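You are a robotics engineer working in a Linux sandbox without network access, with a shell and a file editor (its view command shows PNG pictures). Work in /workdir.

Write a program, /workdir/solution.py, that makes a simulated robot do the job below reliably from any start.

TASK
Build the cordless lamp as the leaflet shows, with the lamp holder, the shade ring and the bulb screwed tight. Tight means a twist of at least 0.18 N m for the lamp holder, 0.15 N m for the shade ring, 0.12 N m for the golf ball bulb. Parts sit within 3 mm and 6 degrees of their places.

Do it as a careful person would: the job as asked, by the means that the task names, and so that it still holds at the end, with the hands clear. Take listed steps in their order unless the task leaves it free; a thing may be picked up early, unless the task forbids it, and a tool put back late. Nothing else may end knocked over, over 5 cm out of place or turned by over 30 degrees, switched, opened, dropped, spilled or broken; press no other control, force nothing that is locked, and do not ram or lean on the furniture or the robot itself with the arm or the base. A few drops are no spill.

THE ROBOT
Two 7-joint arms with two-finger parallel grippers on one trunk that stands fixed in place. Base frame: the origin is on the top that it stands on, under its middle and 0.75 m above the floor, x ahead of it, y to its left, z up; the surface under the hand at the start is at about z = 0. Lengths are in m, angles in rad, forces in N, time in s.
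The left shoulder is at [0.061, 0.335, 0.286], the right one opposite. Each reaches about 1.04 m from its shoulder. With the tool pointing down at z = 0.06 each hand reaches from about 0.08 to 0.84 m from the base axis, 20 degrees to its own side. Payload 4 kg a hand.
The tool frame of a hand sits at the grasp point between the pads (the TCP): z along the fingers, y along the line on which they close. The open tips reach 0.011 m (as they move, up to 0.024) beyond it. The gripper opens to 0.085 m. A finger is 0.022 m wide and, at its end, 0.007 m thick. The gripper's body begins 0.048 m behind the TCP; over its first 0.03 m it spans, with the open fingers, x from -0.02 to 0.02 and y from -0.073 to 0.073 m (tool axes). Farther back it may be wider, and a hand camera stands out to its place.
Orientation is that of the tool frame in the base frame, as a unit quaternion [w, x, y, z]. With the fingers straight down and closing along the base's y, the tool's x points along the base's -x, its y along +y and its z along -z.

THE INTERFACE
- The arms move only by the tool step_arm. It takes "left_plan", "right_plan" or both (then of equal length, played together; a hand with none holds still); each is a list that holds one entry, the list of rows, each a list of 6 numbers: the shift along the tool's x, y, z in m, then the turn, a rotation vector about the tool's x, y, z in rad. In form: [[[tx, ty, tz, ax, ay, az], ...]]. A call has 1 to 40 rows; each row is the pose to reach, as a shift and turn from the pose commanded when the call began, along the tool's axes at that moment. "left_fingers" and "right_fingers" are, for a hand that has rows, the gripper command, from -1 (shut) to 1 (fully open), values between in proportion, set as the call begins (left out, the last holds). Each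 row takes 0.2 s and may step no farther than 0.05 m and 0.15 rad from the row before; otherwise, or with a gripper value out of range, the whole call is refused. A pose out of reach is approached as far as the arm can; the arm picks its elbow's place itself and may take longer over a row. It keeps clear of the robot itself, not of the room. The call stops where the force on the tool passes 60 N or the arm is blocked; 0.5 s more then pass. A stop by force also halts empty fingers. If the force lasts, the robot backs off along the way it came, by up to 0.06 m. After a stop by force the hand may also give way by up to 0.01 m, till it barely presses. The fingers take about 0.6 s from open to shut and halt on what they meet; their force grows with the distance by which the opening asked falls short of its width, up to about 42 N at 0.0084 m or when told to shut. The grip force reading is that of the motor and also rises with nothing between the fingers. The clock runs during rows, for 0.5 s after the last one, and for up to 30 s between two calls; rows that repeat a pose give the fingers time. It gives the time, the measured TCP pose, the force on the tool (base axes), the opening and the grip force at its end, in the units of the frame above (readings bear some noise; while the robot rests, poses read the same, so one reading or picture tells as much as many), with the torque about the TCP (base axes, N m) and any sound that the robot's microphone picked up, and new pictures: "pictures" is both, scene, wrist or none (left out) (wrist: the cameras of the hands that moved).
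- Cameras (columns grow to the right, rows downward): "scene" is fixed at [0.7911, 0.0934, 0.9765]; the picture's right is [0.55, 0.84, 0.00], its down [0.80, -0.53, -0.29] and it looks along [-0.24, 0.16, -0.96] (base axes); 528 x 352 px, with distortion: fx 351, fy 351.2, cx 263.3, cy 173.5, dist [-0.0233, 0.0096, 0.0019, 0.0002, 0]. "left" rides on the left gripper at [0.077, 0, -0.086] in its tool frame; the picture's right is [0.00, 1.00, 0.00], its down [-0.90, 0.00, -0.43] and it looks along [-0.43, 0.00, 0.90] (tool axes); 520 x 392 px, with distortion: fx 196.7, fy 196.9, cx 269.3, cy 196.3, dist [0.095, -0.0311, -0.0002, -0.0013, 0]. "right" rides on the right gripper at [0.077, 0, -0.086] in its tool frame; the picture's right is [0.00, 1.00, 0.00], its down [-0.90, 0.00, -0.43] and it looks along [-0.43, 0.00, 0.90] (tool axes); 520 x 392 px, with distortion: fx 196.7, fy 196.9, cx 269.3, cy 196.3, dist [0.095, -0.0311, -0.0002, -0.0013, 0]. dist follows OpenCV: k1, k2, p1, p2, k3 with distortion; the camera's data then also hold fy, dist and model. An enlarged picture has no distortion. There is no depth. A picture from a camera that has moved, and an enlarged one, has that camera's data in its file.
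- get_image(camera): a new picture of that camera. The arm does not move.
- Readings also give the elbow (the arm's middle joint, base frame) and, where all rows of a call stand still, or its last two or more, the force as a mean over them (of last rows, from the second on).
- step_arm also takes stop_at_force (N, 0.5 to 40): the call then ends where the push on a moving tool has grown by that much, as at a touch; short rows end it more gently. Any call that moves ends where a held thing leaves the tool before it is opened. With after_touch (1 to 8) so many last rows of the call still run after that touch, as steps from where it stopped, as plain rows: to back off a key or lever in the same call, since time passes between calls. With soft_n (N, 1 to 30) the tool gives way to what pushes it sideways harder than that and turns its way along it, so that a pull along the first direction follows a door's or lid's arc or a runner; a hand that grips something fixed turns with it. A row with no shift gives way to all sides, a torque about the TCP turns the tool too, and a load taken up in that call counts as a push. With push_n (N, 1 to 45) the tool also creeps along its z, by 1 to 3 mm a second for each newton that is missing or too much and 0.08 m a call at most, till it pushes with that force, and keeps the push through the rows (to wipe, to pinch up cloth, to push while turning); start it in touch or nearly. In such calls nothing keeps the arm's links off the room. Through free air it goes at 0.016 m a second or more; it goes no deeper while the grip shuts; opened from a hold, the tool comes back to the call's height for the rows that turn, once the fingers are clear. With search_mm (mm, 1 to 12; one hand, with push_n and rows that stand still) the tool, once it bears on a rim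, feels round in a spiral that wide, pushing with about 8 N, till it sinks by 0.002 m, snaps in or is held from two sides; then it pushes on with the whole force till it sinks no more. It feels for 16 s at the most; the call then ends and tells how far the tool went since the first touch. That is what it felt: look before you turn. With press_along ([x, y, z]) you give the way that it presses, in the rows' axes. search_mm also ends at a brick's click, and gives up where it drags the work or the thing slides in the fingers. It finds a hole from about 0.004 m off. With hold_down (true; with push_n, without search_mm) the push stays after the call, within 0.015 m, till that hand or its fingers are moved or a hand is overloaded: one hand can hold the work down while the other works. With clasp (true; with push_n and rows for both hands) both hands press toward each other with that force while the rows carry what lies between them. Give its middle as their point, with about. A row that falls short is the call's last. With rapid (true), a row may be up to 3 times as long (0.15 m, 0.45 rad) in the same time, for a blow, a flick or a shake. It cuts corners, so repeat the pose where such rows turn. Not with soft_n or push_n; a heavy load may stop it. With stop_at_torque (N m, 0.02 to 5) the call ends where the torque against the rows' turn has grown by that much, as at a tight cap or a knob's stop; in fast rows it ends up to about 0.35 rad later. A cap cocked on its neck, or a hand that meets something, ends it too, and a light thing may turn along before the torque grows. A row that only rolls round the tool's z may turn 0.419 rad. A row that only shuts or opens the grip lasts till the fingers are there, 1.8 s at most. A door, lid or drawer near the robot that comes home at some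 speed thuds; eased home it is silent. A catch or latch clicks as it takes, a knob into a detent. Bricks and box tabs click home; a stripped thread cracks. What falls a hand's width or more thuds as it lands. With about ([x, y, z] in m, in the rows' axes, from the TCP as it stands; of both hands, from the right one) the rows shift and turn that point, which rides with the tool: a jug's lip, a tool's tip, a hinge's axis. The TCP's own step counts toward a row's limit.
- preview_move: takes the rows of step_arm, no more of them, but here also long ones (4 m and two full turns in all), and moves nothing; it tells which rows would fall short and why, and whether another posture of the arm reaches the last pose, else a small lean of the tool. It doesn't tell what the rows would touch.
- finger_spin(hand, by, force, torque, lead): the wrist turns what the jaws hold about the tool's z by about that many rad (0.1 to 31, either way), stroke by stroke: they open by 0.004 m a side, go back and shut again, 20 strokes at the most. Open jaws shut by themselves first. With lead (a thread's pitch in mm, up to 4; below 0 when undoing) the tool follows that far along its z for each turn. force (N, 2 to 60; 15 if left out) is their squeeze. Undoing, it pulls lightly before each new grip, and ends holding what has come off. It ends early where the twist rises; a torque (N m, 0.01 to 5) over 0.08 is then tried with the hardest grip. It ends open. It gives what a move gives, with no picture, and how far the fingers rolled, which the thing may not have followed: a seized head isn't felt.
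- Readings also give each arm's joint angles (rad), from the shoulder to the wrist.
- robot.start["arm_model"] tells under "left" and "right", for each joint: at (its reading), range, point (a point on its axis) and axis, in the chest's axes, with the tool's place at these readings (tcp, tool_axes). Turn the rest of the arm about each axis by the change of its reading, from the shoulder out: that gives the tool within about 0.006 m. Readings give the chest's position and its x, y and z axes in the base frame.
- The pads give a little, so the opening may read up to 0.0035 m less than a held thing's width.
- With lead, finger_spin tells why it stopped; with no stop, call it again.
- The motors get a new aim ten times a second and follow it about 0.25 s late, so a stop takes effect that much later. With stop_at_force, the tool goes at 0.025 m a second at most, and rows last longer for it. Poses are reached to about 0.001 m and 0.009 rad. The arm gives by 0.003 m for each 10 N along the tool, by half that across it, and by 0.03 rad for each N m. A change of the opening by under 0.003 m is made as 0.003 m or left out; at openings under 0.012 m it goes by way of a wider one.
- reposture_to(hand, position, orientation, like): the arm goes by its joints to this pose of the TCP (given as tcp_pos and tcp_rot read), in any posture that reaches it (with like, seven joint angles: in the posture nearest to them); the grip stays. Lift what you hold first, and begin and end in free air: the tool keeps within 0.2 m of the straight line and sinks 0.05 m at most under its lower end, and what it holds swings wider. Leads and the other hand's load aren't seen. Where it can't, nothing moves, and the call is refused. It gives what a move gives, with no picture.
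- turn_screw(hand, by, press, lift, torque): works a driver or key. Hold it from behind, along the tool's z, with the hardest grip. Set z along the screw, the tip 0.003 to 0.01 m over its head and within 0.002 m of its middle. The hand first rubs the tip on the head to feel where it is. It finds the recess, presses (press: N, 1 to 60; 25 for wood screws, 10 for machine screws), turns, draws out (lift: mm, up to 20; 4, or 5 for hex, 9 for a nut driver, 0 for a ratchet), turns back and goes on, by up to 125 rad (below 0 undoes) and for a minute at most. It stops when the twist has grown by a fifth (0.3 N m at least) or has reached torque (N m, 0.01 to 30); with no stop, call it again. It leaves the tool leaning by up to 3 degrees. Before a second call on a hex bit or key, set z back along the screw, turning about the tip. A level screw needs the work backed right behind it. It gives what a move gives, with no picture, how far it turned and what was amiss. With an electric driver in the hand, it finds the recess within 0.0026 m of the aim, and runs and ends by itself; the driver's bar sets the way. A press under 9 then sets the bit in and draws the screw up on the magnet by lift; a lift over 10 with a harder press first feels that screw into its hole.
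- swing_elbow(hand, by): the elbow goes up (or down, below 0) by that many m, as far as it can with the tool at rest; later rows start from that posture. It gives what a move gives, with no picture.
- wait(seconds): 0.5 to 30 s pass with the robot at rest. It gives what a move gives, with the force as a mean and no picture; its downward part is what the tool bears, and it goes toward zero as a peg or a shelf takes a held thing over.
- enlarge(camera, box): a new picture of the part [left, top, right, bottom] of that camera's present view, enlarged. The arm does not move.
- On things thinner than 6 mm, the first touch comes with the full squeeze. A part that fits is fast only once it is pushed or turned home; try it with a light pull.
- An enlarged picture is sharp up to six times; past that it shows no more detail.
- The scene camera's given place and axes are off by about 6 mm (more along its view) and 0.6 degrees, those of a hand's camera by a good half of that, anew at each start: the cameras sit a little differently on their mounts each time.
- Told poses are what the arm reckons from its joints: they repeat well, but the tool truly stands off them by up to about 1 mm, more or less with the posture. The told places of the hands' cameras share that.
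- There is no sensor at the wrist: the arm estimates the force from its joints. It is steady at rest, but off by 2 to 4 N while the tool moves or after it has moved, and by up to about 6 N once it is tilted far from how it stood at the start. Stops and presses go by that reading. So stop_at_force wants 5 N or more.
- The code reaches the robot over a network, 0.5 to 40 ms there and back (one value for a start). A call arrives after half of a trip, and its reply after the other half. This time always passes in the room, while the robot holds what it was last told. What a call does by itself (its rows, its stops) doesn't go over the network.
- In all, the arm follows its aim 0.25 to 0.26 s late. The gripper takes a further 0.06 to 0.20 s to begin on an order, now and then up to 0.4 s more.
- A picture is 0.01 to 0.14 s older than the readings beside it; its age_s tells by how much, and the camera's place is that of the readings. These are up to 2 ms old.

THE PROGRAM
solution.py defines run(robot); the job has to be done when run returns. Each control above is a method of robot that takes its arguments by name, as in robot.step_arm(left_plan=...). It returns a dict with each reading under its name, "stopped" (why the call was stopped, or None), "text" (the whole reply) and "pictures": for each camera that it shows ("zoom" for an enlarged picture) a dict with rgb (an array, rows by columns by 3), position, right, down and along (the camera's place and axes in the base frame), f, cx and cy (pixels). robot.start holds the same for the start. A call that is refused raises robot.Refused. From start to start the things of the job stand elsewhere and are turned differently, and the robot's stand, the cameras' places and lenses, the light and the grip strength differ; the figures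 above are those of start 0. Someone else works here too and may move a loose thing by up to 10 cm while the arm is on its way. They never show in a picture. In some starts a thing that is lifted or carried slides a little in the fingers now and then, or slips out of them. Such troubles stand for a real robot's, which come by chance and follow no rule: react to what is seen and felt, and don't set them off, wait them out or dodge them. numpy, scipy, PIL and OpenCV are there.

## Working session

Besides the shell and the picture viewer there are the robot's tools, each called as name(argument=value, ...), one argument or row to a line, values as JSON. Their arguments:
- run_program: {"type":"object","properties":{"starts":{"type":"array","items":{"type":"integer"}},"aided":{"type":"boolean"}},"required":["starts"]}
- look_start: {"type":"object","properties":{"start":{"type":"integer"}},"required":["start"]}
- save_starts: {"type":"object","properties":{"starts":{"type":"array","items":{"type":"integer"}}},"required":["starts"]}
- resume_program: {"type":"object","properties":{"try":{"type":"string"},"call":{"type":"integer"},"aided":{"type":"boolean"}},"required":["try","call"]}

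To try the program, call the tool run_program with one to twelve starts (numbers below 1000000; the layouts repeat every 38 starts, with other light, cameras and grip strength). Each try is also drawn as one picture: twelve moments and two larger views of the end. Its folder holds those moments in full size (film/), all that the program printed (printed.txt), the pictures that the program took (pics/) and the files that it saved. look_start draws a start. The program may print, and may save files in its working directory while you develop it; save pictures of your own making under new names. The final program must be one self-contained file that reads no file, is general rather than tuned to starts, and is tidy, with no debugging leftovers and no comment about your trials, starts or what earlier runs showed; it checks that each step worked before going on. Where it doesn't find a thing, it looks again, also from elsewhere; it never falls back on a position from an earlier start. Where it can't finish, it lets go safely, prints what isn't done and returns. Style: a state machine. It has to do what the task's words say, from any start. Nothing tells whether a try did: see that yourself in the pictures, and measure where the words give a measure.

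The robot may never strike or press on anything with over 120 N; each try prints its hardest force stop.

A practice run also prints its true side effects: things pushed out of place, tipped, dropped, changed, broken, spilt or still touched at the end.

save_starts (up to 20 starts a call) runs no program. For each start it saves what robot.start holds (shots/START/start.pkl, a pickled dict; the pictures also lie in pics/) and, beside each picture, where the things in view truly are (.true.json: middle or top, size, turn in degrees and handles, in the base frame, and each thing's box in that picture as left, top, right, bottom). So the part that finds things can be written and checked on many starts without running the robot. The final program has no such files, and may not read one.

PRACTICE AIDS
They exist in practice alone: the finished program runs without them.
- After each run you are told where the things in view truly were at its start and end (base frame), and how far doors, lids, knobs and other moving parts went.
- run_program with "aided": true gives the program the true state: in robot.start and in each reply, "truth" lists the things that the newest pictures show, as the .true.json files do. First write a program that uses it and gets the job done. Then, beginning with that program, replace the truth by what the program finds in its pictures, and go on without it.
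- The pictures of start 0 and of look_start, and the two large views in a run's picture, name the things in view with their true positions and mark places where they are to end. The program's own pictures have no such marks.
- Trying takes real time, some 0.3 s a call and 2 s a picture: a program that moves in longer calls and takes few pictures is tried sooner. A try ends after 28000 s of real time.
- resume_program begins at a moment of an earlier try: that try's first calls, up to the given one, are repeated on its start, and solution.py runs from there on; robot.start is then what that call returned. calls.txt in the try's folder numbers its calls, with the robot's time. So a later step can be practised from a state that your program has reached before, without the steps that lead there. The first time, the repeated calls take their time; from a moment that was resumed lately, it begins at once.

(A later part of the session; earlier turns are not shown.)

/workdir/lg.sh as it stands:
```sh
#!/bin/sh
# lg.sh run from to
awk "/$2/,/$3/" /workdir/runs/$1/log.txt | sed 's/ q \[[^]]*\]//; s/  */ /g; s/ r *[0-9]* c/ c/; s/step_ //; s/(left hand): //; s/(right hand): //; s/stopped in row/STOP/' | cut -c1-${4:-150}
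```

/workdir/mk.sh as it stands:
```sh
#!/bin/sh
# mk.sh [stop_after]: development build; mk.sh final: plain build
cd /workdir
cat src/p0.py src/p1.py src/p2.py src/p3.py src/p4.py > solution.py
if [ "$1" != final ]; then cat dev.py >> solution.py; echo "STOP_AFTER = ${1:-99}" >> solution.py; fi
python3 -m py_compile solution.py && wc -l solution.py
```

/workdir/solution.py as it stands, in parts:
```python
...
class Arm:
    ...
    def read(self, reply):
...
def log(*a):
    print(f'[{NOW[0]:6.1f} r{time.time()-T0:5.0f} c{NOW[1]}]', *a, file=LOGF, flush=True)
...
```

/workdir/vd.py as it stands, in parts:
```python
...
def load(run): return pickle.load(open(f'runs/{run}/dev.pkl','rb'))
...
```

```bash
cd /workdir && ./lg.sh 038_start108 '.' 'STATE check' 120 | head -70
```

```text
[ 0.0 c1] fit medium ball 0.76 moved [ 1.8 -1.4 -17.9] at [644.3 -73.8 38.7] err [-0.7 0.2 -0.3] tilt 3.6/4
[ 0.0 c1] held True (array([-26.8, 0.4, 40.7]), array([ 0.736, -0.02 , -0.677]))
[ 0.0 c1] STATE align medium ball 3
[ 0.0 c1] STATE set_down medium ball 3
[ 0.0 c1] grasp merit 4.37 head -135 tilt 50 open 64 p [436.6 -63.4 29.3]
[ 299.3 c2] 26 {} p [438.9 -62.2 65.9] F [ 0.9 -0.6 0.7] Mz 0.04 w 44.9 33.6 
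[ 301.6 c3] swing 0 {'by': 0.3} p [439.1 -62.4 66.6] F [ 0.2 -0.2 1.2] Mz 0.15 w 44.9 33.8 left hand out of reach, appro
[ 305.1 c4] 15 {'t_force': 7} p [438.8 -62.3 48. ] F [ 0.4 -0.3 4.8] Mz 0.13 w 44.9 33.1 
[ 306.8 c5] 3 {'fingers': 0.318} p [438.7 -62.3 48. ] F [ 0.5 -1.1 0.8] Mz 0.12 w 56.8 0.0 
[ 308.1 c6] 4 {} p [439.5 -61.1 86.1] F [ 0.7 0.4 -0.3] Mz 0.01 w 56.8 0.0 
[ 308.1 c6] STATE find medium ball 3
[ 314.3 c7] 28 {} p [388.3 -24.3 382.7] F [1.6 0. 1.3] Mz -0.08 w 56.8 0.1 
[ 315.4 c8] 1 {'fingers': 1.0} p [388. -23.2 382.7] F [ 1.2 -0.5 -0.7] Mz -0.03 w 85.3 0.0 
[ 315.4 c9] saw medium ball 0.89 at [429.3 -70.4 22.9] err [-0.7 0.6 0.9] tilt 0.1/0
[ 315.4 c10] STATE grasp medium ball 3
[ 315.4 c10] grasp merit 4.38 head -142 tilt 50 open 64 p [436.7 -64.6 29.3]
[ 317.9 c11] 3 {'fingers': 0.506} p [388. -23.2 382.6] F [ 1.2 -0.6 -0.7] Mz -0.03 w 64.3 0.0 
[ 324.0 c12] 28 {} p [436.6 -64.8 83.9] F [0. 1.2 1.5] Mz 0.21 w 64.3 0.1 
[ 324.0 c13] fit medium ball 0.86 moved [ 0.6 0. -0.3] at [429.9 -70.4 21.2] err [-0.1 0.6 -0.8] tilt 0.1/0
[ 324.9 c14] 1 {} p [436.3 -65.2 84.2] F [-0.6 0.9 0. ] Mz 0.24 w 64.3 0.2 
[ 327.2 c15] 9 {'t_force': 7} p [437. -64.6 39.4] F [ 0.5 -0.3 1.5] Mz 0.13 w 64.3 0.0 
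[ 328.5 c16] 4 {'t_force': 7} p [436.9 -64.8 29.4] F [1.2 0.4 1.6] Mz 0.22 w 64.3 0.1 
[ 330.0 c17] 4 {'fingers': -0.106} p [437. -64.8 29.5] F [1.1 0.1 1.6] Mz 0.19 w 46.9 37.5 
[ 331.7 c18] 6 {} p [437.4 -64.8 64.2] F [0.1 1.2 1.7] Mz 0.11 w 46.9 37.5 
[ 331.7 c19] fit medium ball 0.86 moved [ 0.1 -0.1 -0.1] at [430.4 -70.6 55.6] err [ 0.4 0.4 -0.4] tilt 0.2/0
[ 331.7 c19] held True (array([-17.1, -0.2, 26.1]), array([ 0.766, 0.002, -0.643]))
[ 331.7 c19] STATE align medium ball 3
[ 337.3 c20] 24 {} p [471.9 343.5 279.1] F [-1.2 -0.4 -0.9] Mz 0.12 w 46.9 37.1 
[ 337.3 c21] fit rod tip 0.73 moved [-0.1 0.4 0. ] at [500.9 268.6 223. ] err [ -0.1 0.6 109. ] tilt 0.0/0
[ 339.4 c22] 8 {} p [499.2 277. 272.3] F [ 0.6 2.5 -1.6] Mz 0.01 w 46.9 36.8 
[ 339.4 c23] fit medium ball 0.75 moved [0. 0. 0.] at [500.9 268.3 263.9] err [-0.1 0.3 -1.1] tilt 0.1/0
[ 339.4 c23] held True (array([-17.2, -0.2, 26.1]), array([ 0.766, 0.001, -0.643]))
[ 340.8 c24] 3 {} p [498.6 278.2 265.7] F [-0.7 0.1 -1.1] Mz 0.37 w 46.9 37.2 
[ 340.8 c24] STATE lower medium ball 3
[ 341.5 c25] 1 {} p [498.9 278.3 262.1] F [-0.7 0.1 -1. ] Mz 0.37 w 46.9 37.3 
[ 343.6 c26] 8 {'t_force': 7} p [499. 277.3 250. ] F [ 0.8 -0.3 -0.4] Mz 0.23 w 46.9 37.0 
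[ 348.7 c27] 23 {'t_force': 7} p [499.2 277.5 135.5] F [-0.1 0.9 -1.7] Mz 0.32 w 46.9 37.8 
[ 350.6 c28] 7 {'t_force': 7} p [499.4 277.4 131.5] F [-0.9 1. 4. ] Mz 0.21 w 46.9 37.2 
[ 352.4 c29] 3 {'fingers': 0.318} p [499.4 277.5 131.5] F [-0.4 0.6 -0.6] Mz 0.23 w 56.8 0.1 
[ 353.7 c30] 4 {} p [499.2 277.7 169.4] F [-0.6 -0.2 -1.3] Mz 0.17 w 56.8 0.0 
[ 353.7 c30] STATE check medium ball 3
[ 356.8 c31] 13 {} p [405.4 405.1 252. ] F [-0.6 -0.5 0.2] Mz 0.24 w 56.8 0.1 
[ 356.8 c32] fit medium ball 0.61 moved [-0.4 -0.1 -0. ] at [500.5 268.5 123.5] err [-0.5 0.5 -0.5] tilt 0.0/0
[ 356.8 c32] fit spacer 0.35 moved [-0.3 -0.1 0. ] at [500.6 268.5 96. ] err [-0.4 0.5 0. ] tilt 0.0/0
[ 356.8 c32] STATE find spacer 4
```

```bash
cd /workdir && ./mk.sh final && cp -r src old/src_039 && awk 'length>120' solution.py | wc -l; grep -nE "truth|open\(|pickle|imwrite" solution.py; diff old/src_035/p4.py src/p4.py
```

```text
1852 solution.py
0
139a140,144
>     def insecure(self):
>         """Whether the part is better taken anew: it has slid far in the fingers, or can't be made out there."""
>         slid = np.linalg.norm(self.held.middle - self.taken.middle) > 0.008 + self.held.kind.radius / 8
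>         return (slid or self.held.score < 0.3) and self.visits[self.done, State.SET_DOWN] < 2
> 
295a301
>         guesses += [Thing(kind, self.carried().pose.shifted(UP * -drop)) for drop in (0.006, 0.012, 0.018)]
298a305
>         self.held.score = seen.score
485a493,494
>         if self.insecure():
>             return State.SET_DOWN
504c513
<         return State.LOWER
---
>         return State.SET_DOWN if self.insecure() else State.LOWER
575c584,586
<             reading = self.stroke(angle, sink, 0.001 * min(len(readings), 4))
---
>             # Ring and bulb get a push only if they need it: twisted hard, they take holder and shade along.
>             push = 0.001 * np.clip(len(readings) - (0 if step.reserve else 3), 0, 4)
>             reading = self.stroke(angle, sink, push)
```

run_program(
  starts=[121,123,124,125,126,127,128,129,130,131,141,146],
)

```text
start 121: the program ran to its end; ended at 997 s after 507 calls; force stops 0; side effects: none; picture: runs/039_start121/film.png
truly, at the start (base frame, m): lamp base middle [0.384, -0.321, 0.114], turned 60.0 degrees; foot collar middle [0.373, -0.509, 0.014], turned 52.0 degrees; large crystal ball middle [0.162, -0.429, 0.031], turned 175.0 degrees; spacer middle [0.278, -0.607, 0.011], turned -27.0 degrees; spacer middle [0.227, -0.387, 0.011], turned 52.0 degrees; small crystal ball middle [0.26, -0.466, 0.022], turned -131.0 degrees; neck sleeve middle [0.285, -0.699, 0.012], turned -134.0 degrees; drum shade middle [0.549, -0.095, 0.05], turned 50.0 degrees; lamp holder middle [0.583, -0.279, 0.034], turned 52.0 degrees; shade ring middle [0.632, -0.216, 0.013], turned 52.0 degrees; golf ball bulb middle [0.689, -0.122, 0.023], turned -136.0 degrees; lamp shade tray middle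 [0.553, -0.154, 0.012], turned 52.0 degrees; teal shorts middle [0.605, 0.151, 0.036], its own corners (two of the hem, then the upper outer ends) [[0.543, 0.141, 0.006], [0.639, 0.083, 0.006], [0.636, 0.055, 0.03], [0.513, 0.111, 0.01]], the middle of its top edge [0.664, 0.088, 0.05], 19% lying open; lamp stem tray middle [0.248, -0.506, 0.008], turned 52.0 degrees; cordless lamp leaflet middle [0.214, -0.084, 0.133], turned 50.0 degrees
truly, at the end (base frame, m): lamp base middle [0.386, -0.322, 0.114], turned -2.0 degrees; large crystal ball middle [0.387, -0.322, 0.064], turned 74.0 degrees; medium crystal ball middle [0.386, -0.322, 0.123], turned -41.0 degrees; small crystal ball middle [0.385, -0.321, 0.174], turned 67.0 degrees; neck sleeve middle [0.385, -0.321, 0.203], turned 177.0 degrees; drum shade middle [0.386, -0.321, 0.262], turned -1.0 degrees; lamp holder middle [0.386, -0.322, 0.244], turned -22.0 degrees; shade ring middle [0.386, -0.322, 0.26], turned -81.0 degrees; golf ball bulb middle [0.386, -0.322, 0.282], turned 127.0 degrees
The lamp is built.

start 123: the program ran to its end; ended at 952 s after 500 calls; force stops 0; side effects: none; picture: runs/039_start123/film.png
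truly, at the start (base frame, m): lamp base middle [0.54, 0.324, 0.114], turned 96.0 degrees; foot collar middle [0.708, 0.285, 0.014], turned 132.0 degrees; large crystal ball middle [0.663, 0.027, 0.031], turned 19.0 degrees; spacer middle [0.772, 0.163, 0.011], turned -103.0 degrees; medium crystal ball middle [0.698, 0.139, 0.027], turned -166.0 degrees; spacer middle [0.563, 0.162, 0.011], turned 132.0 degrees; small crystal ball middle [0.604, 0.21, 0.022], turned -12.0 degrees; neck sleeve middle [0.891, 0.159, 0.012], turned -135.0 degrees; drum shade middle [0.351, 0.489, 0.05], turned 132.0 degrees; lamp holder middle [0.52, 0.532, 0.034], turned 132.0 degrees; shade ring middle [0.495, 0.587, 0.013], turned 17.0 degrees; golf ball bulb middle [0.412, 0.616, 0.023], turned -63.0 degrees; cordless lamp leaflet middle [0.303, 0.128, 0.133], turned 129.0 degrees; lamp shade tray middle [0.392, 0.526, 0.012], turned 132.0 degrees; teal shorts middle [0.101, 0.632, 0.036], its own corners (two of the hem, then the upper outer ends) [[0.1, 0.569, 0.006], [0.174, 0.652, 0.006], [0.202, 0.645, 0.03], [0.124, 0.533, 0.01]], the middle of its top edge [0.174, 0.678, 0.05], 19% lying open
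truly, at the end (base frame, m): lamp base middle [0.543, 0.328, 0.114], turned 37.0 degrees; foot collar middle [0.543, 0.328, 0.029], turned 56.0 degrees; large crystal ball middle [0.543, 0.328, 0.064], turned -78.0 degrees; medium crystal ball middle [0.543, 0.328, 0.123], turned 130.0 degrees; spacer middle [0.544, 0.328, 0.096], turned 48.0 degrees; small crystal ball middle [0.543, 0.327, 0.174], turned 72.0 degrees; neck sleeve middle [0.542, 0.327, 0.203], turned -98.0 degrees; drum shade middle [0.543, 0.326, 0.262], turned -79.0 degrees; lamp holder middle [0.543, 0.328, 0.244], turned 91.0 degrees; shade ring middle [0.543, 0.328, 0.26], turned 79.0 degrees; golf ball bulb middle [0.543, 0.328, 0.282], turned 74.0 degrees
The lamp is built.

start 124: the program ran to its end; ended at 1070 s after 546 calls; force stops 0; side effects: none; picture: runs/039_start124/film.png
truly, at the start (base frame, m): lamp base middle [0.49, -0.355, 0.114], turned -114.0 degrees; foot collar middle [0.522, -0.58, 0.014], turned 48.0 degrees; large crystal ball middle [0.33, -0.51, 0.031], turned 48.0 degrees; spacer middle [0.418, -0.696, 0.011], turned 48.0 degrees; medium crystal ball middle [0.388, -0.603, 0.027], turned -52.0 degrees; spacer middle [0.383, -0.45, 0.011], turned 48.0 degrees; small crystal ball middle [0.483, -0.528, 0.022], turned -164.0 degrees; neck sleeve middle [0.457, -0.606, 0.017], turned -172.0 degrees; drum shade middle [0.689, -0.191, 0.05], turned 43.0 degrees; lamp holder middle [0.736, -0.36, 0.034], turned 43.0 degrees; shade ring middle [0.766, -0.286, 0.013], turned -116.0 degrees; golf ball bulb middle [0.889, -0.264, 0.023], turned 101.0 degrees; cordless lamp leaflet middle [0.366, -0.147, 0.133], turned 42.0 degrees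; lamp stem tray middle [0.397, -0.57, 0.008], turned 48.0 degrees; teal shorts middle [0.795, 0.064, 0.036], its own corners (two of the hem, then the upper outer ends) [[0.733, 0.058, 0.006], [0.824, -0.006, 0.006], [0.82, -0.035, 0.03], [0.7, 0.029, 0.01]], the middle of its top edge [0.849, -0.003, 0.05], 19% lying open; lamp shade tray middle [0.726, -0.232, 0.012], turned 43.0 degrees
truly, at the end (base frame, m): lamp base middle [0.491, -0.356, 0.114], turned -179.0 degrees; foot collar middle [0.492, -0.356, 0.029], turned 116.0 degrees; medium crystal ball middle [0.49, -0.356, 0.123], turned 117.0 degrees; spacer middle [0.491, -0.357, 0.096], turned -21.0 degrees; small crystal ball middle [0.491, -0.356, 0.174], turned -28.0 degrees; neck sleeve middle [0.491, -0.357, 0.203], turned -40.0 degrees; drum shade middle [0.492, -0.357, 0.262], turned 65.0 degrees; lamp holder middle [0.491, -0.356, 0.244], turned -81.0 degrees; shade ring middle [0.491, -0.356, 0.26], turned -91.0 degrees; golf ball bulb middle [0.491, -0.356, 0.282], turned -19.0 degrees
The lamp is built.

start 125: the program ran to its end; ended at 1024 s after 535 calls; force stops 0; side effects: none; picture: runs/039_start125/film.png
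truly, at the start (base frame, m): lamp base middle [0.403, 0.167, 0.114], turned 19.0 degrees; foot collar middle [0.592, 0.117, 0.014], turned 120.0 degrees; large crystal ball middle [0.523, -0.109, 0.031], turned -105.0 degrees; spacer middle [0.684, -0.027, 0.011], turned 64.0 degrees; medium crystal ball middle [0.615, -0.044, 0.027], turned -176.0 degrees; spacer middle [0.425, 0.025, 0.011], turned 120.0 degrees; small crystal ball middle [0.489, 0.075, 0.022], turned -85.0 degrees; neck sleeve middle [0.63, 0.052, 0.017], turned 120.0 degrees; drum shade middle [0.262, 0.399, 0.05], turned 59.0 degrees; lamp holder middle [0.447, 0.385, 0.034], turned 122.0 degrees; shade ring middle [0.405, 0.453, 0.013], turned 122.0 degrees; golf ball bulb middle [0.394, 0.522, 0.022], turned -177.0 degrees; lamp shade tray middle [0.32, 0.4, 0.012], turned 122.0 degrees; lamp stem tray middle [0.543, 0.001, 0.008], turned 120.0 degrees; cordless lamp leaflet middle [0.167, 0.061, 0.133], turned 119.0 degrees
truly, at the end (base frame, m): lamp base middle [0.409, 0.169, 0.114], turned -28.0 degrees; foot collar middle [0.41, 0.169, 0.029], turned 55.0 degrees; large crystal ball middle [0.408, 0.169, 0.064], turned 161.0 degrees; medium crystal ball middle [0.409, 0.168, 0.123], turned 111.0 degrees; spacer middle [0.409, 0.169, 0.096], turned -132.0 degrees; small crystal ball middle [0.409, 0.169, 0.174], turned 25.0 degrees; neck sleeve middle [0.41, 0.169, 0.203], turned 54.0 degrees; drum shade middle [0.408, 0.168, 0.262], turned -144.0 degrees; lamp holder middle [0.409, 0.169, 0.244], turned -59.0 degrees; shade ring middle [0.409, 0.169, 0.26], turned -91.0 degrees; golf ball bulb middle [0.409, 0.169, 0.282], turned 0.0 degrees
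The lamp is built.

start 126: the program ran to its end; ended at 1080 s after 529 calls; force stops 0; side effects: none; picture: runs/039_start126/film.png
truly, at the start (base frame, m): lamp base middle [0.335, -0.301, 0.114], turned -116.0 degrees; foot collar middle [0.356, -0.532, 0.014], turned 46.0 degrees; large crystal ball middle [0.1, -0.478, 0.031], turned 156.0 degrees; spacer middle [0.249, -0.644, 0.011], turned 46.0 degrees; medium crystal ball middle [0.207, -0.562, 0.027], turned -132.0 degrees; spacer middle [0.222, -0.397, 0.011], turned 46.0 degrees; small crystal ball middle [0.473, -0.406, 0.017], turned -150.0 degrees; neck sleeve middle [0.285, -0.616, 0.017], turned 58.0 degrees; drum shade middle [0.529, -0.159, 0.05], turned 50.0 degrees; lamp holder middle [0.596, -0.32, 0.034], turned 50.0 degrees; shade ring middle [0.628, -0.259, 0.013], turned -163.0 degrees; golf ball bulb middle [0.715, -0.172, 0.022], turned -133.0 degrees; cordless lamp leaflet middle [0.24, -0.075, 0.133], turned 38.0 degrees; lamp stem tray middle [0.232, -0.517, 0.008], turned 46.0 degrees; lamp shade tray middle [0.571, -0.195, 0.012], turned 50.0 degrees
truly, at the end (base frame, m): lamp base middle [0.336, -0.301, 0.114], turned -155.0 degrees; foot collar middle [0.337, -0.302, 0.029], turned 65.0 degrees; large crystal ball middle [0.337, -0.302, 0.064], turned 102.0 degrees; medium crystal ball middle [0.337, -0.302, 0.123], turned 119.0 degrees; spacer middle [0.336, -0.301, 0.096], turned -56.0 degrees; small crystal ball middle [0.337, -0.302, 0.174], turned -140.0 degrees; neck sleeve middle [0.336, -0.301, 0.203], turned 74.0 degrees; drum shade middle [0.337, -0.301, 0.262], turned 85.0 degrees; lamp holder middle [0.336, -0.301, 0.244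], turned 83.0 degrees; shade ring middle [0.336, -0.301, 0.26], turned 115.0 degrees; golf ball bulb middle [0.336, -0.301, 0.282], turned 30.0 degrees
The lamp is built.

start 127: the program ran to its end; ended at 1150 s after 612 calls; force stops 0; side effects: none; picture: runs/039_start127/film.png
truly, at the start (base frame, m): lamp base middle [0.527, 0.326, 0.114], turned -148.0 degrees; foot collar middle [0.677, 0.252, 0.014], turned 133.0 degrees; large crystal ball middle [0.63, 0.017, 0.031], turned -42.0 degrees; spacer middle [0.783, 0.138, 0.011], turned 133.0 degrees; medium crystal ball middle [0.706, 0.13, 0.027], turned -128.0 degrees; spacer middle [0.535, 0.125, 0.011], turned 133.0 degrees; small crystal ball middle [0.591, 0.187, 0.022], turned -49.0 degrees; neck sleeve middle [0.801, 0.214, 0.012], turned -69.0 degrees; drum shade middle [0.303, 0.448, 0.05], turned 134.0 degrees; lamp holder middle [0.471, 0.497, 0.034], turned 134.0 degrees; shade ring middle [0.393, 0.563, 0.013], turned 178.0 degrees; golf ball bulb middle [0.373, 0.64, 0.023], turned -116.0 degrees; cordless lamp leaflet middle [0.28, 0.087, 0.133], turned 123.0 degrees; lamp shade tray middle [0.343, 0.486, 0.012], turned 134.0 degrees; lamp stem tray middle [0.655, 0.128, 0.008], turned 133.0 degrees
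truly, at the end (base frame, m): lamp base middle [0.544, 0.325, 0.114], turned 174.0 degrees; foot collar middle [0.543, 0.325, 0.029], turned 86.0 degrees; large crystal ball middle [0.544, 0.325, 0.064], turned -74.0 degrees; medium crystal ball middle [0.544, 0.325, 0.123], turned -164.0 degrees; spacer middle [0.545, 0.325, 0.096], turned 58.0 degrees; small crystal ball middle [0.544, 0.324, 0.174], turned 13.0 degrees; neck sleeve middle [0.543, 0.324, 0.203], turned -86.0 degrees; drum shade middle [0.544, 0.324, 0.262], turned -70.0 degrees; lamp holder middle [0.544, 0.325, 0.244], turned 115.0 degrees; shade ring middle [0.544, 0.325, 0.26], turned -96.0 degrees; golf ball bulb middle [0.544, 0.325, 0.282], turned 113.0 degrees
The lamp is built.

start 128: the program ran to its end; ended at 1058 s after 558 calls; force stops 0; side effects: none; picture: runs/039_start128/film.png
truly, at the start (base frame, m): lamp base middle [0.461, 0.166, 0.114], turned -80.0 degrees; foot collar middle [0.652, 0.134, 0.014], turned 124.0 degrees; large crystal ball middle [0.536, -0.034, 0.031], turned 124.0 degrees; spacer middle [0.718, -0.003, 0.011], turned 1.0 degrees; medium crystal ball middle [0.621, -0.064, 0.027], turned 107.0 degrees; spacer middle [0.492, 0.032, 0.011], turned 124.0 degrees; small crystal ball middle [0.578, 0.066, 0.022], turned 124.0 degrees; neck sleeve middle [0.806, -0.008, 0.012], turned -89.0 degrees; drum shade middle [0.318, 0.403, 0.05], turned 61.0 degrees; lamp holder middle [0.521, 0.416, 0.034], turned 127.0 degrees; shade ring middle [0.473, 0.48, 0.013], turned 127.0 degrees; golf ball bulb middle [0.398, 0.545, 0.023], turned -36.0 degrees; cordless lamp leaflet middle [0.226, 0.041, 0.133], turned 117.0 degrees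; lamp stem tray middle [0.611, 0.016, 0.008], turned 124.0 degrees; lamp shade tray middle [0.393, 0.42, 0.012], turned 127.0 degrees
truly, at the end (base frame, m): lamp base middle [0.462, 0.166, 0.114], turned -115.0 degrees; foot collar middle [0.461, 0.166, 0.029], turned 31.0 degrees; large crystal ball middle [0.462, 0.165, 0.064], turned 85.0 degrees; spacer middle [0.462, 0.166, 0.151], turned -174.0 degrees; medium crystal ball middle [0.462, 0.166, 0.123], turned 58.0 degrees; spacer middle [0.463, 0.166, 0.096], turned 25.0 degrees; small crystal ball middle [0.462, 0.166, 0.174], turned 74.0 degrees; neck sleeve middle [0.462, 0.166, 0.203], turned 159.0 degrees; drum shade middle [0.462, 0.166, 0.262], turned 124.0 degrees; lamp holder middle [0.462, 0.166, 0.244], turned -76.0 degrees; shade ring middle [0.462, 0.166, 0.26], turned -177.0 degrees; golf ball bulb middle [0.462, 0.166, 0.282], turned 45.0 degrees
The lamp is built.

start 129: the program ran to its end; ended at 1048 s after 526 calls; force stops 0; side effects: none; picture: runs/039_start129/film.png
truly, at the start (base frame, m): lamp base middle [0.396, -0.305, 0.114], turned -18.0 degrees; foot collar middle [0.428, -0.512, 0.014], turned 52.0 degrees; large crystal ball middle [0.323, -0.528, 0.031], turned 46.0 degrees; spacer middle [0.333, -0.635, 0.011], turned 52.0 degrees; medium crystal ball middle [0.188, -0.533, 0.027], turned 100.0 degrees; spacer middle [0.281, -0.392, 0.011], turned 52.0 degrees; small crystal ball middle [0.369, -0.444, 0.022], turned -44.0 degrees; neck sleeve middle [0.307, -0.599, 0.017], turned 140.0 degrees; drum shade middle [0.578, -0.094, 0.05], turned -141.0 degrees; lamp holder middle [0.632, -0.268, 0.034], turned 51.0 degrees; shade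 ring middle [0.711, -0.213, 0.013], turned -121.0 degrees; golf ball bulb middle [0.741, -0.118, 0.024], turned -134.0 degrees; lamp stem tray middle [0.303, -0.511, 0.008], turned 52.0 degrees; cordless lamp leaflet middle [0.296, -0.039, 0.133], turned 46.0 degrees; lamp shade tray middle [0.603, -0.143, 0.012], turned 51.0 degrees; teal shorts middle [0.655, 0.149, 0.036], its own corners (two of the hem, then the upper outer ends) [[0.593, 0.139, 0.006], [0.689, 0.081, 0.006], [0.687, 0.053, 0.03], [0.563, 0.108, 0.01]], the middle of its top edge [0.714, 0.086, 0.05], 19% lying open
truly, at the end (base frame, m): lamp base middle [0.399, -0.309, 0.114], turned -84.0 degrees; foot collar middle [0.398, -0.309, 0.029], turned -131.0 degrees; large crystal ball middle [0.399, -0.308, 0.064], turned -120.0 degrees; medium crystal ball middle [0.399, -0.309, 0.123], turned -67.0 degrees; spacer middle [0.4, -0.308, 0.096], turned -1.0 degrees; small crystal ball middle [0.399, -0.309, 0.174], turned 118.0 degrees; neck sleeve middle [0.399, -0.309, 0.203], turned -46.0 degrees; drum shade middle [0.4, -0.309, 0.262], turned -79.0 degrees; lamp holder middle [0.399, -0.309, 0.244], turned -56.0 degrees; shade ring middle [0.399, -0.309, 0.26], turned 114.0 degrees; golf ball bulb middle [0.399, -0.309, 0.282], turned 50.0 degrees
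The lamp is built.

start 130: the program ran to its end; ended at 1037 s after 520 calls; force stops 0; side effects: none; picture: runs/039_start130/film.png
truly, at the start (base frame, m): lamp base middle [0.39, -0.429, 0.114], turned 38.0 degrees; foot collar middle [0.316, -0.586, 0.014], turned 43.0 degrees; large crystal ball middle [0.083, -0.525, 0.031], turned 114.0 degrees; spacer middle [0.202, -0.691, 0.011], turned 43.0 degrees; medium crystal ball middle [0.209, -0.594, 0.027], turned 129.0 degrees; spacer middle [0.19, -0.443, 0.011], turned 43.0 degrees; small crystal ball middle [0.221, -0.507, 0.022], turned -59.0 degrees; neck sleeve middle [0.172, -0.658, 0.017], turned -117.0 degrees; drum shade middle [0.51, -0.215, 0.05], turned -76.0 degrees; lamp holder middle [0.546, -0.401, 0.034], turned 41.0 degrees; shade ring middle [0.607, -0.348, 0.013], turned 41.0 degrees; golf ball bulb middle [0.696, -0.272, 0.025], turned -147.0 degrees; teal shorts middle [0.649, 0.03, 0.036], its own corners (two of the hem, then the upper outer ends) [[0.586, 0.029, 0.006], [0.671, -0.043, 0.006], [0.664, -0.071, 0.03], [0.551, 0.004, 0.01]], the middle of its top edge [0.696, -0.042, 0.05], 19% lying open; cordless lamp leaflet middle [0.273, -0.091, 0.133], turned 40.0 degrees; lamp stem tray middle [0.193, -0.563, 0.008], turned 43.0 degrees; lamp shade tray middle [0.541, -0.273, 0.012], turned 41.0 degrees
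truly, at the end (base frame, m): lamp base middle [0.389, -0.428, 0.114], turned -6.0 degrees; foot collar middle [0.389, -0.429, 0.029], turned -127.0 degrees; large crystal ball middle [0.39, -0.429, 0.064], turned 19.0 degrees; spacer middle [0.389, -0.429, 0.151], turned -111.0 degrees; medium crystal ball middle [0.39, -0.428, 0.123], turned 172.0 degrees; spacer middle [0.389, -0.429, 0.096], turned 44.0 degrees; small crystal ball middle [0.39, -0.428, 0.174], turned 93.0 degrees; neck sleeve middle [0.389, -0.428, 0.203], turned -91.0 degrees; drum shade middle [0.389, -0.429, 0.262], turned -124.0 degrees; lamp holder middle [0.389, -0.428, 0.244], turned -14.0 degrees; shade ring middle [0.389, -0.428, 0.26], turned -101.0 degrees; golf ball bulb middle [0.389, -0.428, 0.282], turned 126.0 degrees
The lamp is built.

start 131: the program ran to its end; ended at 985 s after 529 calls; force stops 0; side effects: none; picture: runs/039_start131/film.png
truly, at the start (base frame, m): lamp base middle [0.472, 0.244, 0.114], turned 121.0 degrees; foot collar middle [0.667, 0.164, 0.014], turned 126.0 degrees; large crystal ball middle [0.596, -0.089, 0.031], turned 157.0 degrees; spacer middle [0.757, 0.038, 0.011], turned 126.0 degrees; medium crystal ball middle [0.643, 0.011, 0.027], turned 19.0 degrees; spacer middle [0.509, 0.058, 0.011], turned 126.0 degrees; small crystal ball middle [0.61, 0.208, 0.017], turned 118.0 degrees; neck sleeve middle [0.71, 0.104, 0.017], turned 126.0 degrees; drum shade middle [0.303, 0.438, 0.05], turned -93.0 degrees; lamp holder middle [0.505, 0.43, 0.034], turned 126.0 degrees; shade ring middle [0.439, 0.536, 0.013], turned 96.0 degrees; golf ball bulb middle [0.405, 0.592, 0.022], turned 93.0 degrees; cordless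 lamp leaflet middle [0.243, 0.07, 0.133], turned 119.0 degrees; lamp shade tray middle [0.377, 0.437, 0.012], turned 126.0 degrees; lamp stem tray middle [0.629, 0.045, 0.008], turned 126.0 degrees; teal shorts middle [0.099, 0.573, 0.036], its own corners (two of the hem, then the upper outer ends) [[0.091, 0.511, 0.006], [0.173, 0.586, 0.006], [0.2, 0.575, 0.03], [0.111, 0.473, 0.01]], the middle of its top edge [0.176, 0.611, 0.05], 19% lying open
truly, at the end (base frame, m): lamp base middle [0.473, 0.246, 0.114], turned 58.0 degrees; foot collar middle [0.473, 0.247, 0.029], turned 0.0 degrees; large crystal ball middle [0.473, 0.246, 0.064], turned 66.0 degrees; medium crystal ball middle [0.472, 0.246, 0.123], turned -38.0 degrees; spacer middle [0.473, 0.247, 0.096], turned 69.0 degrees; small crystal ball middle [0.474, 0.246, 0.174], turned 18.0 degrees; neck sleeve middle [0.474, 0.246, 0.203], turned 54.0 degrees; drum shade middle [0.473, 0.247, 0.262], turned -59.0 degrees; lamp holder middle [0.473, 0.246, 0.244], turned 54.0 degrees; shade ring middle [0.473, 0.246, 0.26], turned -70.0 degrees; golf ball bulb middle [0.473, 0.246, 0.282], turned 111.0 degrees
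The lamp is built.

start 141: the program ran to its end; ended at 1013 s after 512 calls; force stops 0; side effects: none; picture: runs/039_start141/film.png
truly, at the start (base frame, m): lamp base middle [0.483, -0.485, 0.114], turned -80.0 degrees; foot collar middle [0.4, -0.613, 0.014], turned 37.0 degrees; large crystal ball middle [0.18, -0.555, 0.031], turned 63.0 degrees; spacer middle [0.263, -0.679, 0.011], turned 179.0 degrees; medium crystal ball middle [0.28, -0.601, 0.027], turned 31.0 degrees; spacer middle [0.29, -0.459, 0.011], turned 37.0 degrees; small crystal ball middle [0.326, -0.504, 0.022], turned -162.0 degrees; neck sleeve middle [0.243, -0.754, 0.012], turned -125.0 degrees; drum shade middle [0.628, -0.271, 0.05], turned 35.0 degrees; lamp holder middle [0.653, -0.444, 0.034], turned 35.0 degrees; shade ring middle [0.714, -0.358, 0.013], turned -154.0 degrees; golf ball bulb middle [0.774, -0.319, 0.023], turned 119.0 degrees; lamp stem tray middle [0.28, -0.579, 0.008], turned 37.0 degrees; cordless lamp leaflet middle [0.317, -0.173, 0.133], turned 40.0 degrees; teal shorts middle [0.794, -0.036, 0.036], its own corners (two of the hem, then the upper outer ends) [[0.732, -0.029, 0.006], [0.809, -0.11, 0.006], [0.799, -0.137, 0.03], [0.694, -0.051, 0.01]], the middle of its top edge [0.834, -0.112, 0.05], 19% lying open; lamp shade tray middle [0.66, -0.316, 0.012], turned 35.0 degrees
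truly, at the end (base frame, m): lamp base middle [0.485, -0.484, 0.114], turned -149.0 degrees; large crystal ball middle [0.485, -0.485, 0.064], turned 63.0 degrees; medium crystal ball middle [0.484, -0.483, 0.123], turned -166.0 degrees; small crystal ball middle [0.485, -0.484, 0.174], turned 166.0 degrees; neck sleeve middle [0.484, -0.484, 0.203], turned 0.0 degrees; drum shade middle [0.484, -0.484, 0.262], turned 95.0 degrees; lamp holder middle [0.485, -0.484, 0.244], turned -176.0 degrees; shade ring middle [0.485, -0.484, 0.26], turned -63.0 degrees; golf ball bulb middle [0.485, -0.484, 0.282], turned -43.0 degrees; cordless lamp leaflet middle [0.317, -0.173, 0.133], turned 40.0 degrees
The lamp is built.

start 146: the program ran to its end; ended at 1042 s after 527 calls; force stops 0; side effects: none; picture: runs/039_start146/film.png
truly, at the start (base frame, m): lamp base middle [0.501, 0.267, 0.114], turned -62.0 degrees; foot collar middle [0.64, 0.189, 0.014], turned 127.0 degrees; large crystal ball middle [0.637, 0.054, 0.031], turned -61.0 degrees; spacer middle [0.732, 0.065, 0.011], turned 127.0 degrees; medium crystal ball middle [0.643, -0.073, 0.023], turned 49.0 degrees; spacer middle [0.485, 0.079, 0.011], turned 127.0 degrees; small crystal ball middle [0.569, 0.117, 0.022], turned 127.0 degrees; neck sleeve middle [0.736, 0.01, 0.012], turned -62.0 degrees; drum shade middle [0.257, 0.432, 0.05], turned 31.0 degrees; lamp holder middle [0.458, 0.438, 0.034], turned 127.0 degrees; shade ring middle [0.389, 0.496, 0.013], turned 64.0 degrees; golf ball bulb middle [0.377, 0.603, 0.022], turned -169.0 degrees; storm peg middle [0.566, -0.648, 0.243], turned -152.0 degrees; parcel label middle [0.566, -0.649, 0.125], turned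 -143.0 degrees; storm peg middle [0.601, -0.696, 0.243], turned -137.0 degrees; peg tray middle [0.619, -0.72, 0.237], turned -143.0 degrees
truly, at the end (base frame, m): lamp base middle [0.504, 0.269, 0.114], turned -132.0 degrees; foot collar middle [0.505, 0.269, 0.029], turned 23.0 degrees; large crystal ball middle [0.505, 0.269, 0.064], turned -137.0 degrees; spacer middle [0.504, 0.269, 0.151], turned -172.0 degrees; medium crystal ball middle [0.505, 0.27, 0.123], turned -33.0 degrees; spacer middle [0.505, 0.269, 0.096], turned -122.0 degrees; small crystal ball middle [0.504, 0.269, 0.174], turned 78.0 degrees; neck sleeve middle [0.503, 0.27, 0.203], turned -19.0 degrees; drum shade middle [0.503, 0.269, 0.262], turned 111.0 degrees; lamp holder middle [0.504, 0.269, 0.244], turned -159.0 degrees; shade ring middle [0.504, 0.269, 0.26], turned -45.0 degrees; golf ball bulb middle [0.504, 0.269, 0.282], turned 39.0 degrees
The lamp is built.
```

```bash
cd /workdir; cat sq.py ps.py; python3 sq.py 039 | cut -c1-900
```

```text
# sq.py PREFIX: the pictures of final runs as a sequence: call number of each scan, then l/h for close looks with the camera low/high
import json,glob,sys
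for r in sorted(glob.glob(f'runs/{sys.argv[1]}_*'),key=lambda r:int(r.split('start')[1])):
    fs=sorted(glob.glob(r+'/pics/*.png')); out=''
    for f,g in zip(fs,fs[1:]+['zoom']):
        n=f.split('/')[-1]
        if 'zoom' not in n: continue
        d=json.load(open(f[:-4]+'.json')); d=d.get('camera',d)
        out+=' '+str(int(n[:3])) if 'zoom' not in g else 'l' if d['position'][2]<.262 else 'h'
    w=out.split(); i=next(i for i,x in enumerate(w) if i and not x.isdigit()); print(r.split('start')[1],':',*w[i:])
# ps.py RUN lo hi out cols [kind]: sheet of a run's pictures
from vd import *
run,lo,hi,out,cols=sys.argv[1:6]; kind=sys.argv[6] if len(sys.argv)>6 else 'zoom'
ims=[]
for f in sorted(glob.glob(f'runs/{run}/pics/*{kind}.png')):
    n=f.split('/')[-1]
    if int(lo)<=int(n[:3])<=int(hi):
        im=cv2.resize(cv2.imread(f)[...,::-1],(390,294),interpolation=cv2.INTER_AREA); cv2.putText(im,n[:-4],(5,15),0,.5,(255,255,0),1); ims.append(im)
sheet(ims,int(cols),out,1.0)
121 : 63llhhh 98llhhh 130llhhh 161llhhh 190llhhh 221llhhhhh 255llhhh 285llhhhhhh 381llhhh 409llhhhhh 482llhhhhhhh
123 : 61llhhh 94llhhh 126llhhh 157llhhh 186llhhh 216llhhh 247llhhh 276llhhhhhh 373llhhh 402llhhhhh 472llhhhhhhh
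124 : 71llhhh 104llhhh 136llhhh 166llhhhh 200llhhh 232llhhhh 264llhhh 294llhhhhhh 393llhhh 422llhhhhh 498ll 517llhhhhhhh
125 : 68llhhh 101llhhh 132llhhh 164llhhh 193llhhh 222llhhh 254llhhh 281llhhhhhh 387llhhh 415llhhhhh 490ll 508llhhhhhhh
126 : 68llhhh 100llhhh 132llhhh 163llhhh 194llhhh 225llhhh 254llhhh 283llhhhhhh 380llhhh 407llhhhhh 480l 489ll 506llhhhhhhh
127 : 63llllllllhhh 113llhhh 144llhhh 174llhhh 202llhhh 231llhhh 261llhhh 289llhhhhhh 394llhhh 421llhhhhhhhhh 568ll 587llhhhhhhh
128 : 67llhhh 100llhhh 130ll 149 153ll 172llhhh 202llhhh 230llhhh 258llhhh 286llhhhh 317llhhhhhh 425llhhh 452llhhhhh 529llhhhhhhh
129 : 69llhhh 104llhhhh 140llhhh 169llhhh 200llhhh 231llhhh 261llhhh 291llhhhhhh 392llhhh 419llhhhhh 493l 500llhhhhhhh
130 : 62llhhh 97llhhh 129llhhh 160llhhh 190llhhh 222ll 240llhhh 271llhhh 298llhhhhhh 394llhhh 422llhhhhh 495llhhhhhhh
131 : 62llhhh 95llhhh 127llhhh 156llhhh 185llhhh 215llhhhh 245llhhh 273llhhhhhh 366llhhh 393llhhhhh 481ll 499llhhhhhhh
141 : 64llhhh 96llhhh 129llhhh 161llhhhh 195llhhh 225llhhh 254llhhh 284llhhhhhh 384llhhh 411llhhhhh 487llhhhhhhh
146 : 63llhhh 96llhhh 127llhhh 158ll 175 180llhhhh 212llhhh 241llhhh 269llhhh 298llhhhhhh 398llhhh 425llhhhhh 501llhhhhhhh
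```

```bash
cd /workdir && python3 ps.py 039_start127 421 568 v/a.png 5; awk '$1>=421 && $1<=568 {if($3!="step_arm") printf "%s:%s(%s) ", $1,$4,$2}' runs/039_start127/calls.txt | tr ' ' '\n' | grep -v step_arm | tr '\n' ' '; for f in runs/039_start127/pics/{3,4,5,6}*zoom.json; do python3 -c "
import json,sys
d=json.load(open('$f')); d=d.get('camera',d); print('$f'.split('/')[-1][:3],[round(x*1000) for x in d['position']],end='; ')"; done
```

```text
459:enlarge(873.2) 461:swing_elbow(879.6) 463:enlarge(880.6) 496:enlarge(923.8) 499:enlarge(930.3) 513:enlarge(948.7) 515:enlarge(952.7) 518:enlarge(957.5) 519:get_image(958.5) 522:enlarge(965.6) 528:enlarge(974.0) 530:swing_elbow(978.3) 536:enlarge(989.9) 537:get_image(990.9) 540:enlarge(998.7) 546:enlarge(1006.9) 549:swing_elbow(1021.2) 552:enlarge(1028.0) 562:enlarge(1050.0) 564:enlarge(1057.9) 566:enlarge(1060.2) 302 [527, 327, 378]; 304 [485, 392, 370]; 313 [527, 403, 400]; 385 [600, 350, 385]; 387 [382, 329, 459]; 390 [470, 395, 480]; 394 [304, 448, 480]; 398 [323, 557, 234]; 404 [324, 557, 212]; 407 [529, 326, 468]; 409 [550, 217, 428]; 418 [382, 328, 477]; 421 [394, 564, 479]; 425 [395, 640, 173]; 431 [394, 639, 154]; 435 [529, 325, 440]; 437 [476, 269, 402]; 448 [530, 402, 423]; 507 [600, 350, 407]; 512 [531, 403, 416]; 545 [601, 295, 407]; 549 [542, 401, 416]; 563 [596, 382, 407]; 565 [396, 328, 474]; 568 [374, 640, 478]; 572 [403, 711, 180]; 578 [398, 713, 160]; 587 [352, 565, 479]; 591 [323, 576, 179]; 597 [321, 575, 157]; 603 [522, -9, 545]; 614 [576, 166, 522]; 616 [541, 324, 461]; 618 [619, 328, 422]; 627 [543, 402, 446]; 661 [523, 250, 430]; 665 [398, 328, 497]; 
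```

View /workdir/v/a.png

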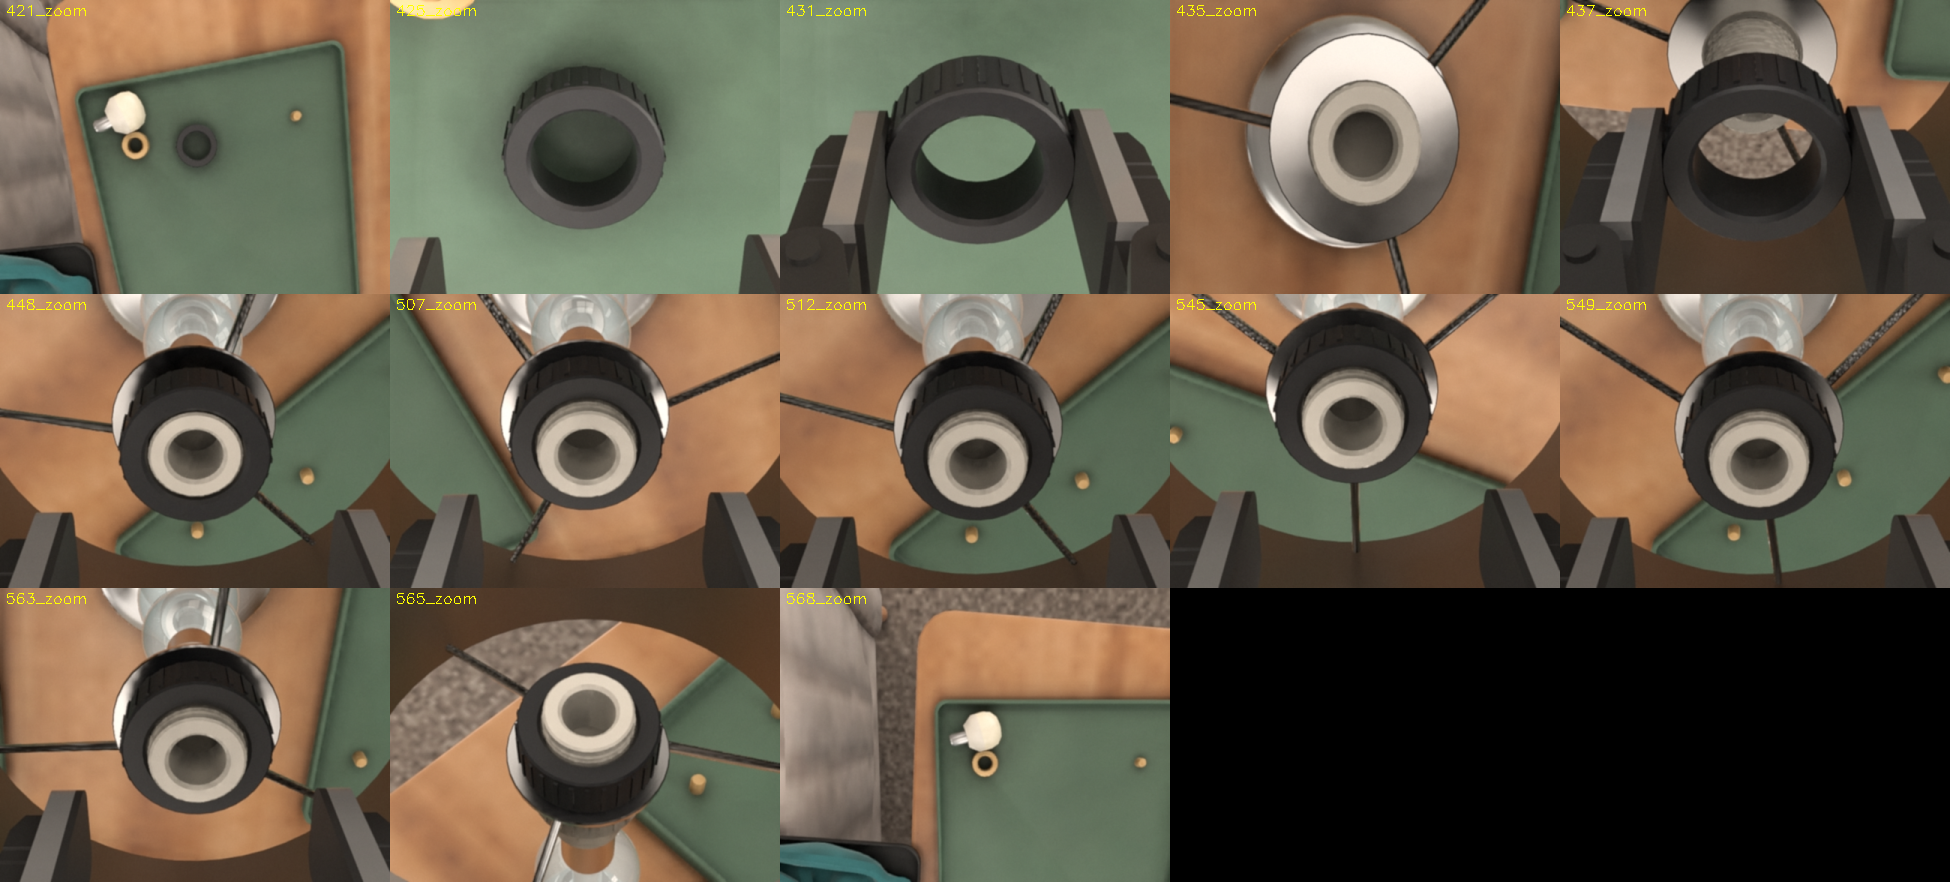

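```bash
cd /workdir && grep -n "\.squeeze" solution.py; python3 - <<'E'
import glob,re,numpy as np,subprocess
T={l.split()[0]:l for l in subprocess.run('python3 t59.py 037 023 026',shell=True,capture_output=True,text=True).stdout.splitlines()}
rows=[]
for run,l in T.items():
    txt=open(f'runs/{run}/log.txt').read()
    part=''.join(re.findall(r'STATE screw lamp holder(.*?)(?=STATE)',txt,re.S))
    g=[float(x) for x in re.findall(r"step_ 4 \{'fingers.* w [\d.]+ ([\d.]+) q",part)]
    w=l.split(); rows.append((run[:3]=='037',np.mean(g),f'{run:13} close {np.mean(g):.1f} sd {np.std(g):.1f} max {max(g):.1f} holder {w[6]} drag {int(w[10])-int(w[12])}'))
for r in sorted(rows): print(r[2])
E
```

```text
209:        self.squeeze = reply[side + "_grasp_force"]
1378:        if self.arm.close_on(width, self.step.squeeze):
1775:            if not arm.close_on(kind.width, step.squeeze):
023_start29   close 17.5 sd 0.8 max 18.4 holder 42 drag 11
026_start42   close 18.2 sd 0.8 max 19.2 holder 46 drag 10
026_start51   close 18.3 sd 0.8 max 19.2 holder 47 drag 6
026_start52   close 18.4 sd 0.7 max 19.4 holder 43 drag 8
026_start48   close 20.3 sd 0.9 max 22.9 holder 47 drag 6
023_start27   close 20.7 sd 1.5 max 23.3 holder 46 drag 8
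023_start30   close 22.7 sd 1.5 max 25.6 holder 51 drag 2
026_start50   close 23.3 sd 2.0 max 26.9 holder 50 drag 5
026_start57   close 24.2 sd 1.8 max 27.5 holder 46 drag 6
026_start45   close 25.2 sd 1.6 max 28.6 holder 47 drag 7
026_start74   close 25.4 sd 1.7 max 28.8 holder 48 drag 6
023_start25   close 25.7 sd 2.1 max 29.5 holder 45 drag 6
023_start24   close 27.5 sd 2.4 max 31.7 holder 49 drag 6
023_start23   close 28.4 sd 2.0 max 32.4 holder 55 drag 2
023_start31   close 28.4 sd 1.9 max 31.5 holder 47 drag 7
023_start22   close 29.8 sd 2.5 max 34.8 holder 49 drag 6
026_start41   close 29.9 sd 1.9 max 35.1 holder 48 drag 5
026_start53   close 30.9 sd 2.4 max 35.5 holder 48 drag 9
023_start26   close 31.5 sd 2.4 max 36.5 holder 50 drag 2
026_start49   close 32.6 sd 3.0 max 37.7 holder 52 drag 4
026_start108  close 32.8 sd 3.2 max 37.3 holder 62 drag 10
023_start28   close 33.8 sd 3.2 max 37.7 holder 49 drag 5
023_start20   close 35.2 sd 3.4 max 40.5 holder 50 drag 8
023_start11   close 36.2 sd 3.6 max 41.7 holder 51 drag 6
037_start29   close 16.9 sd 0.9 max 18.0 holder 42 drag 7
037_start52   close 17.9 sd 1.0 max 19.3 holder 42 drag 10
037_start42   close 18.7 sd 0.8 max 20.6 holder 47 drag 7
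037_start27   close 20.7 sd 1.0 max 21.8 holder 43 drag 8
037_start30   close 22.7 sd 1.3 max 25.7 holder 48 drag 5
037_start112  close 24.1 sd 2.0 max 27.6 holder 48 drag 5
037_start23   close 28.6 sd 1.7 max 32.5 holder 50 drag 4
037_start22   close 29.8 sd 2.3 max 34.3 holder 50 drag 4
037_start53   close 31.5 sd 3.1 max 35.8 holder 49 drag 2
037_start108  close 33.7 sd 3.2 max 37.7 holder 46 drag 7
037_start20   close 36.2 sd 3.7 max 40.9 holder 48 drag 5
037_start117  close 37.3 sd 3.6 max 42.5 holder 48 drag 4
```

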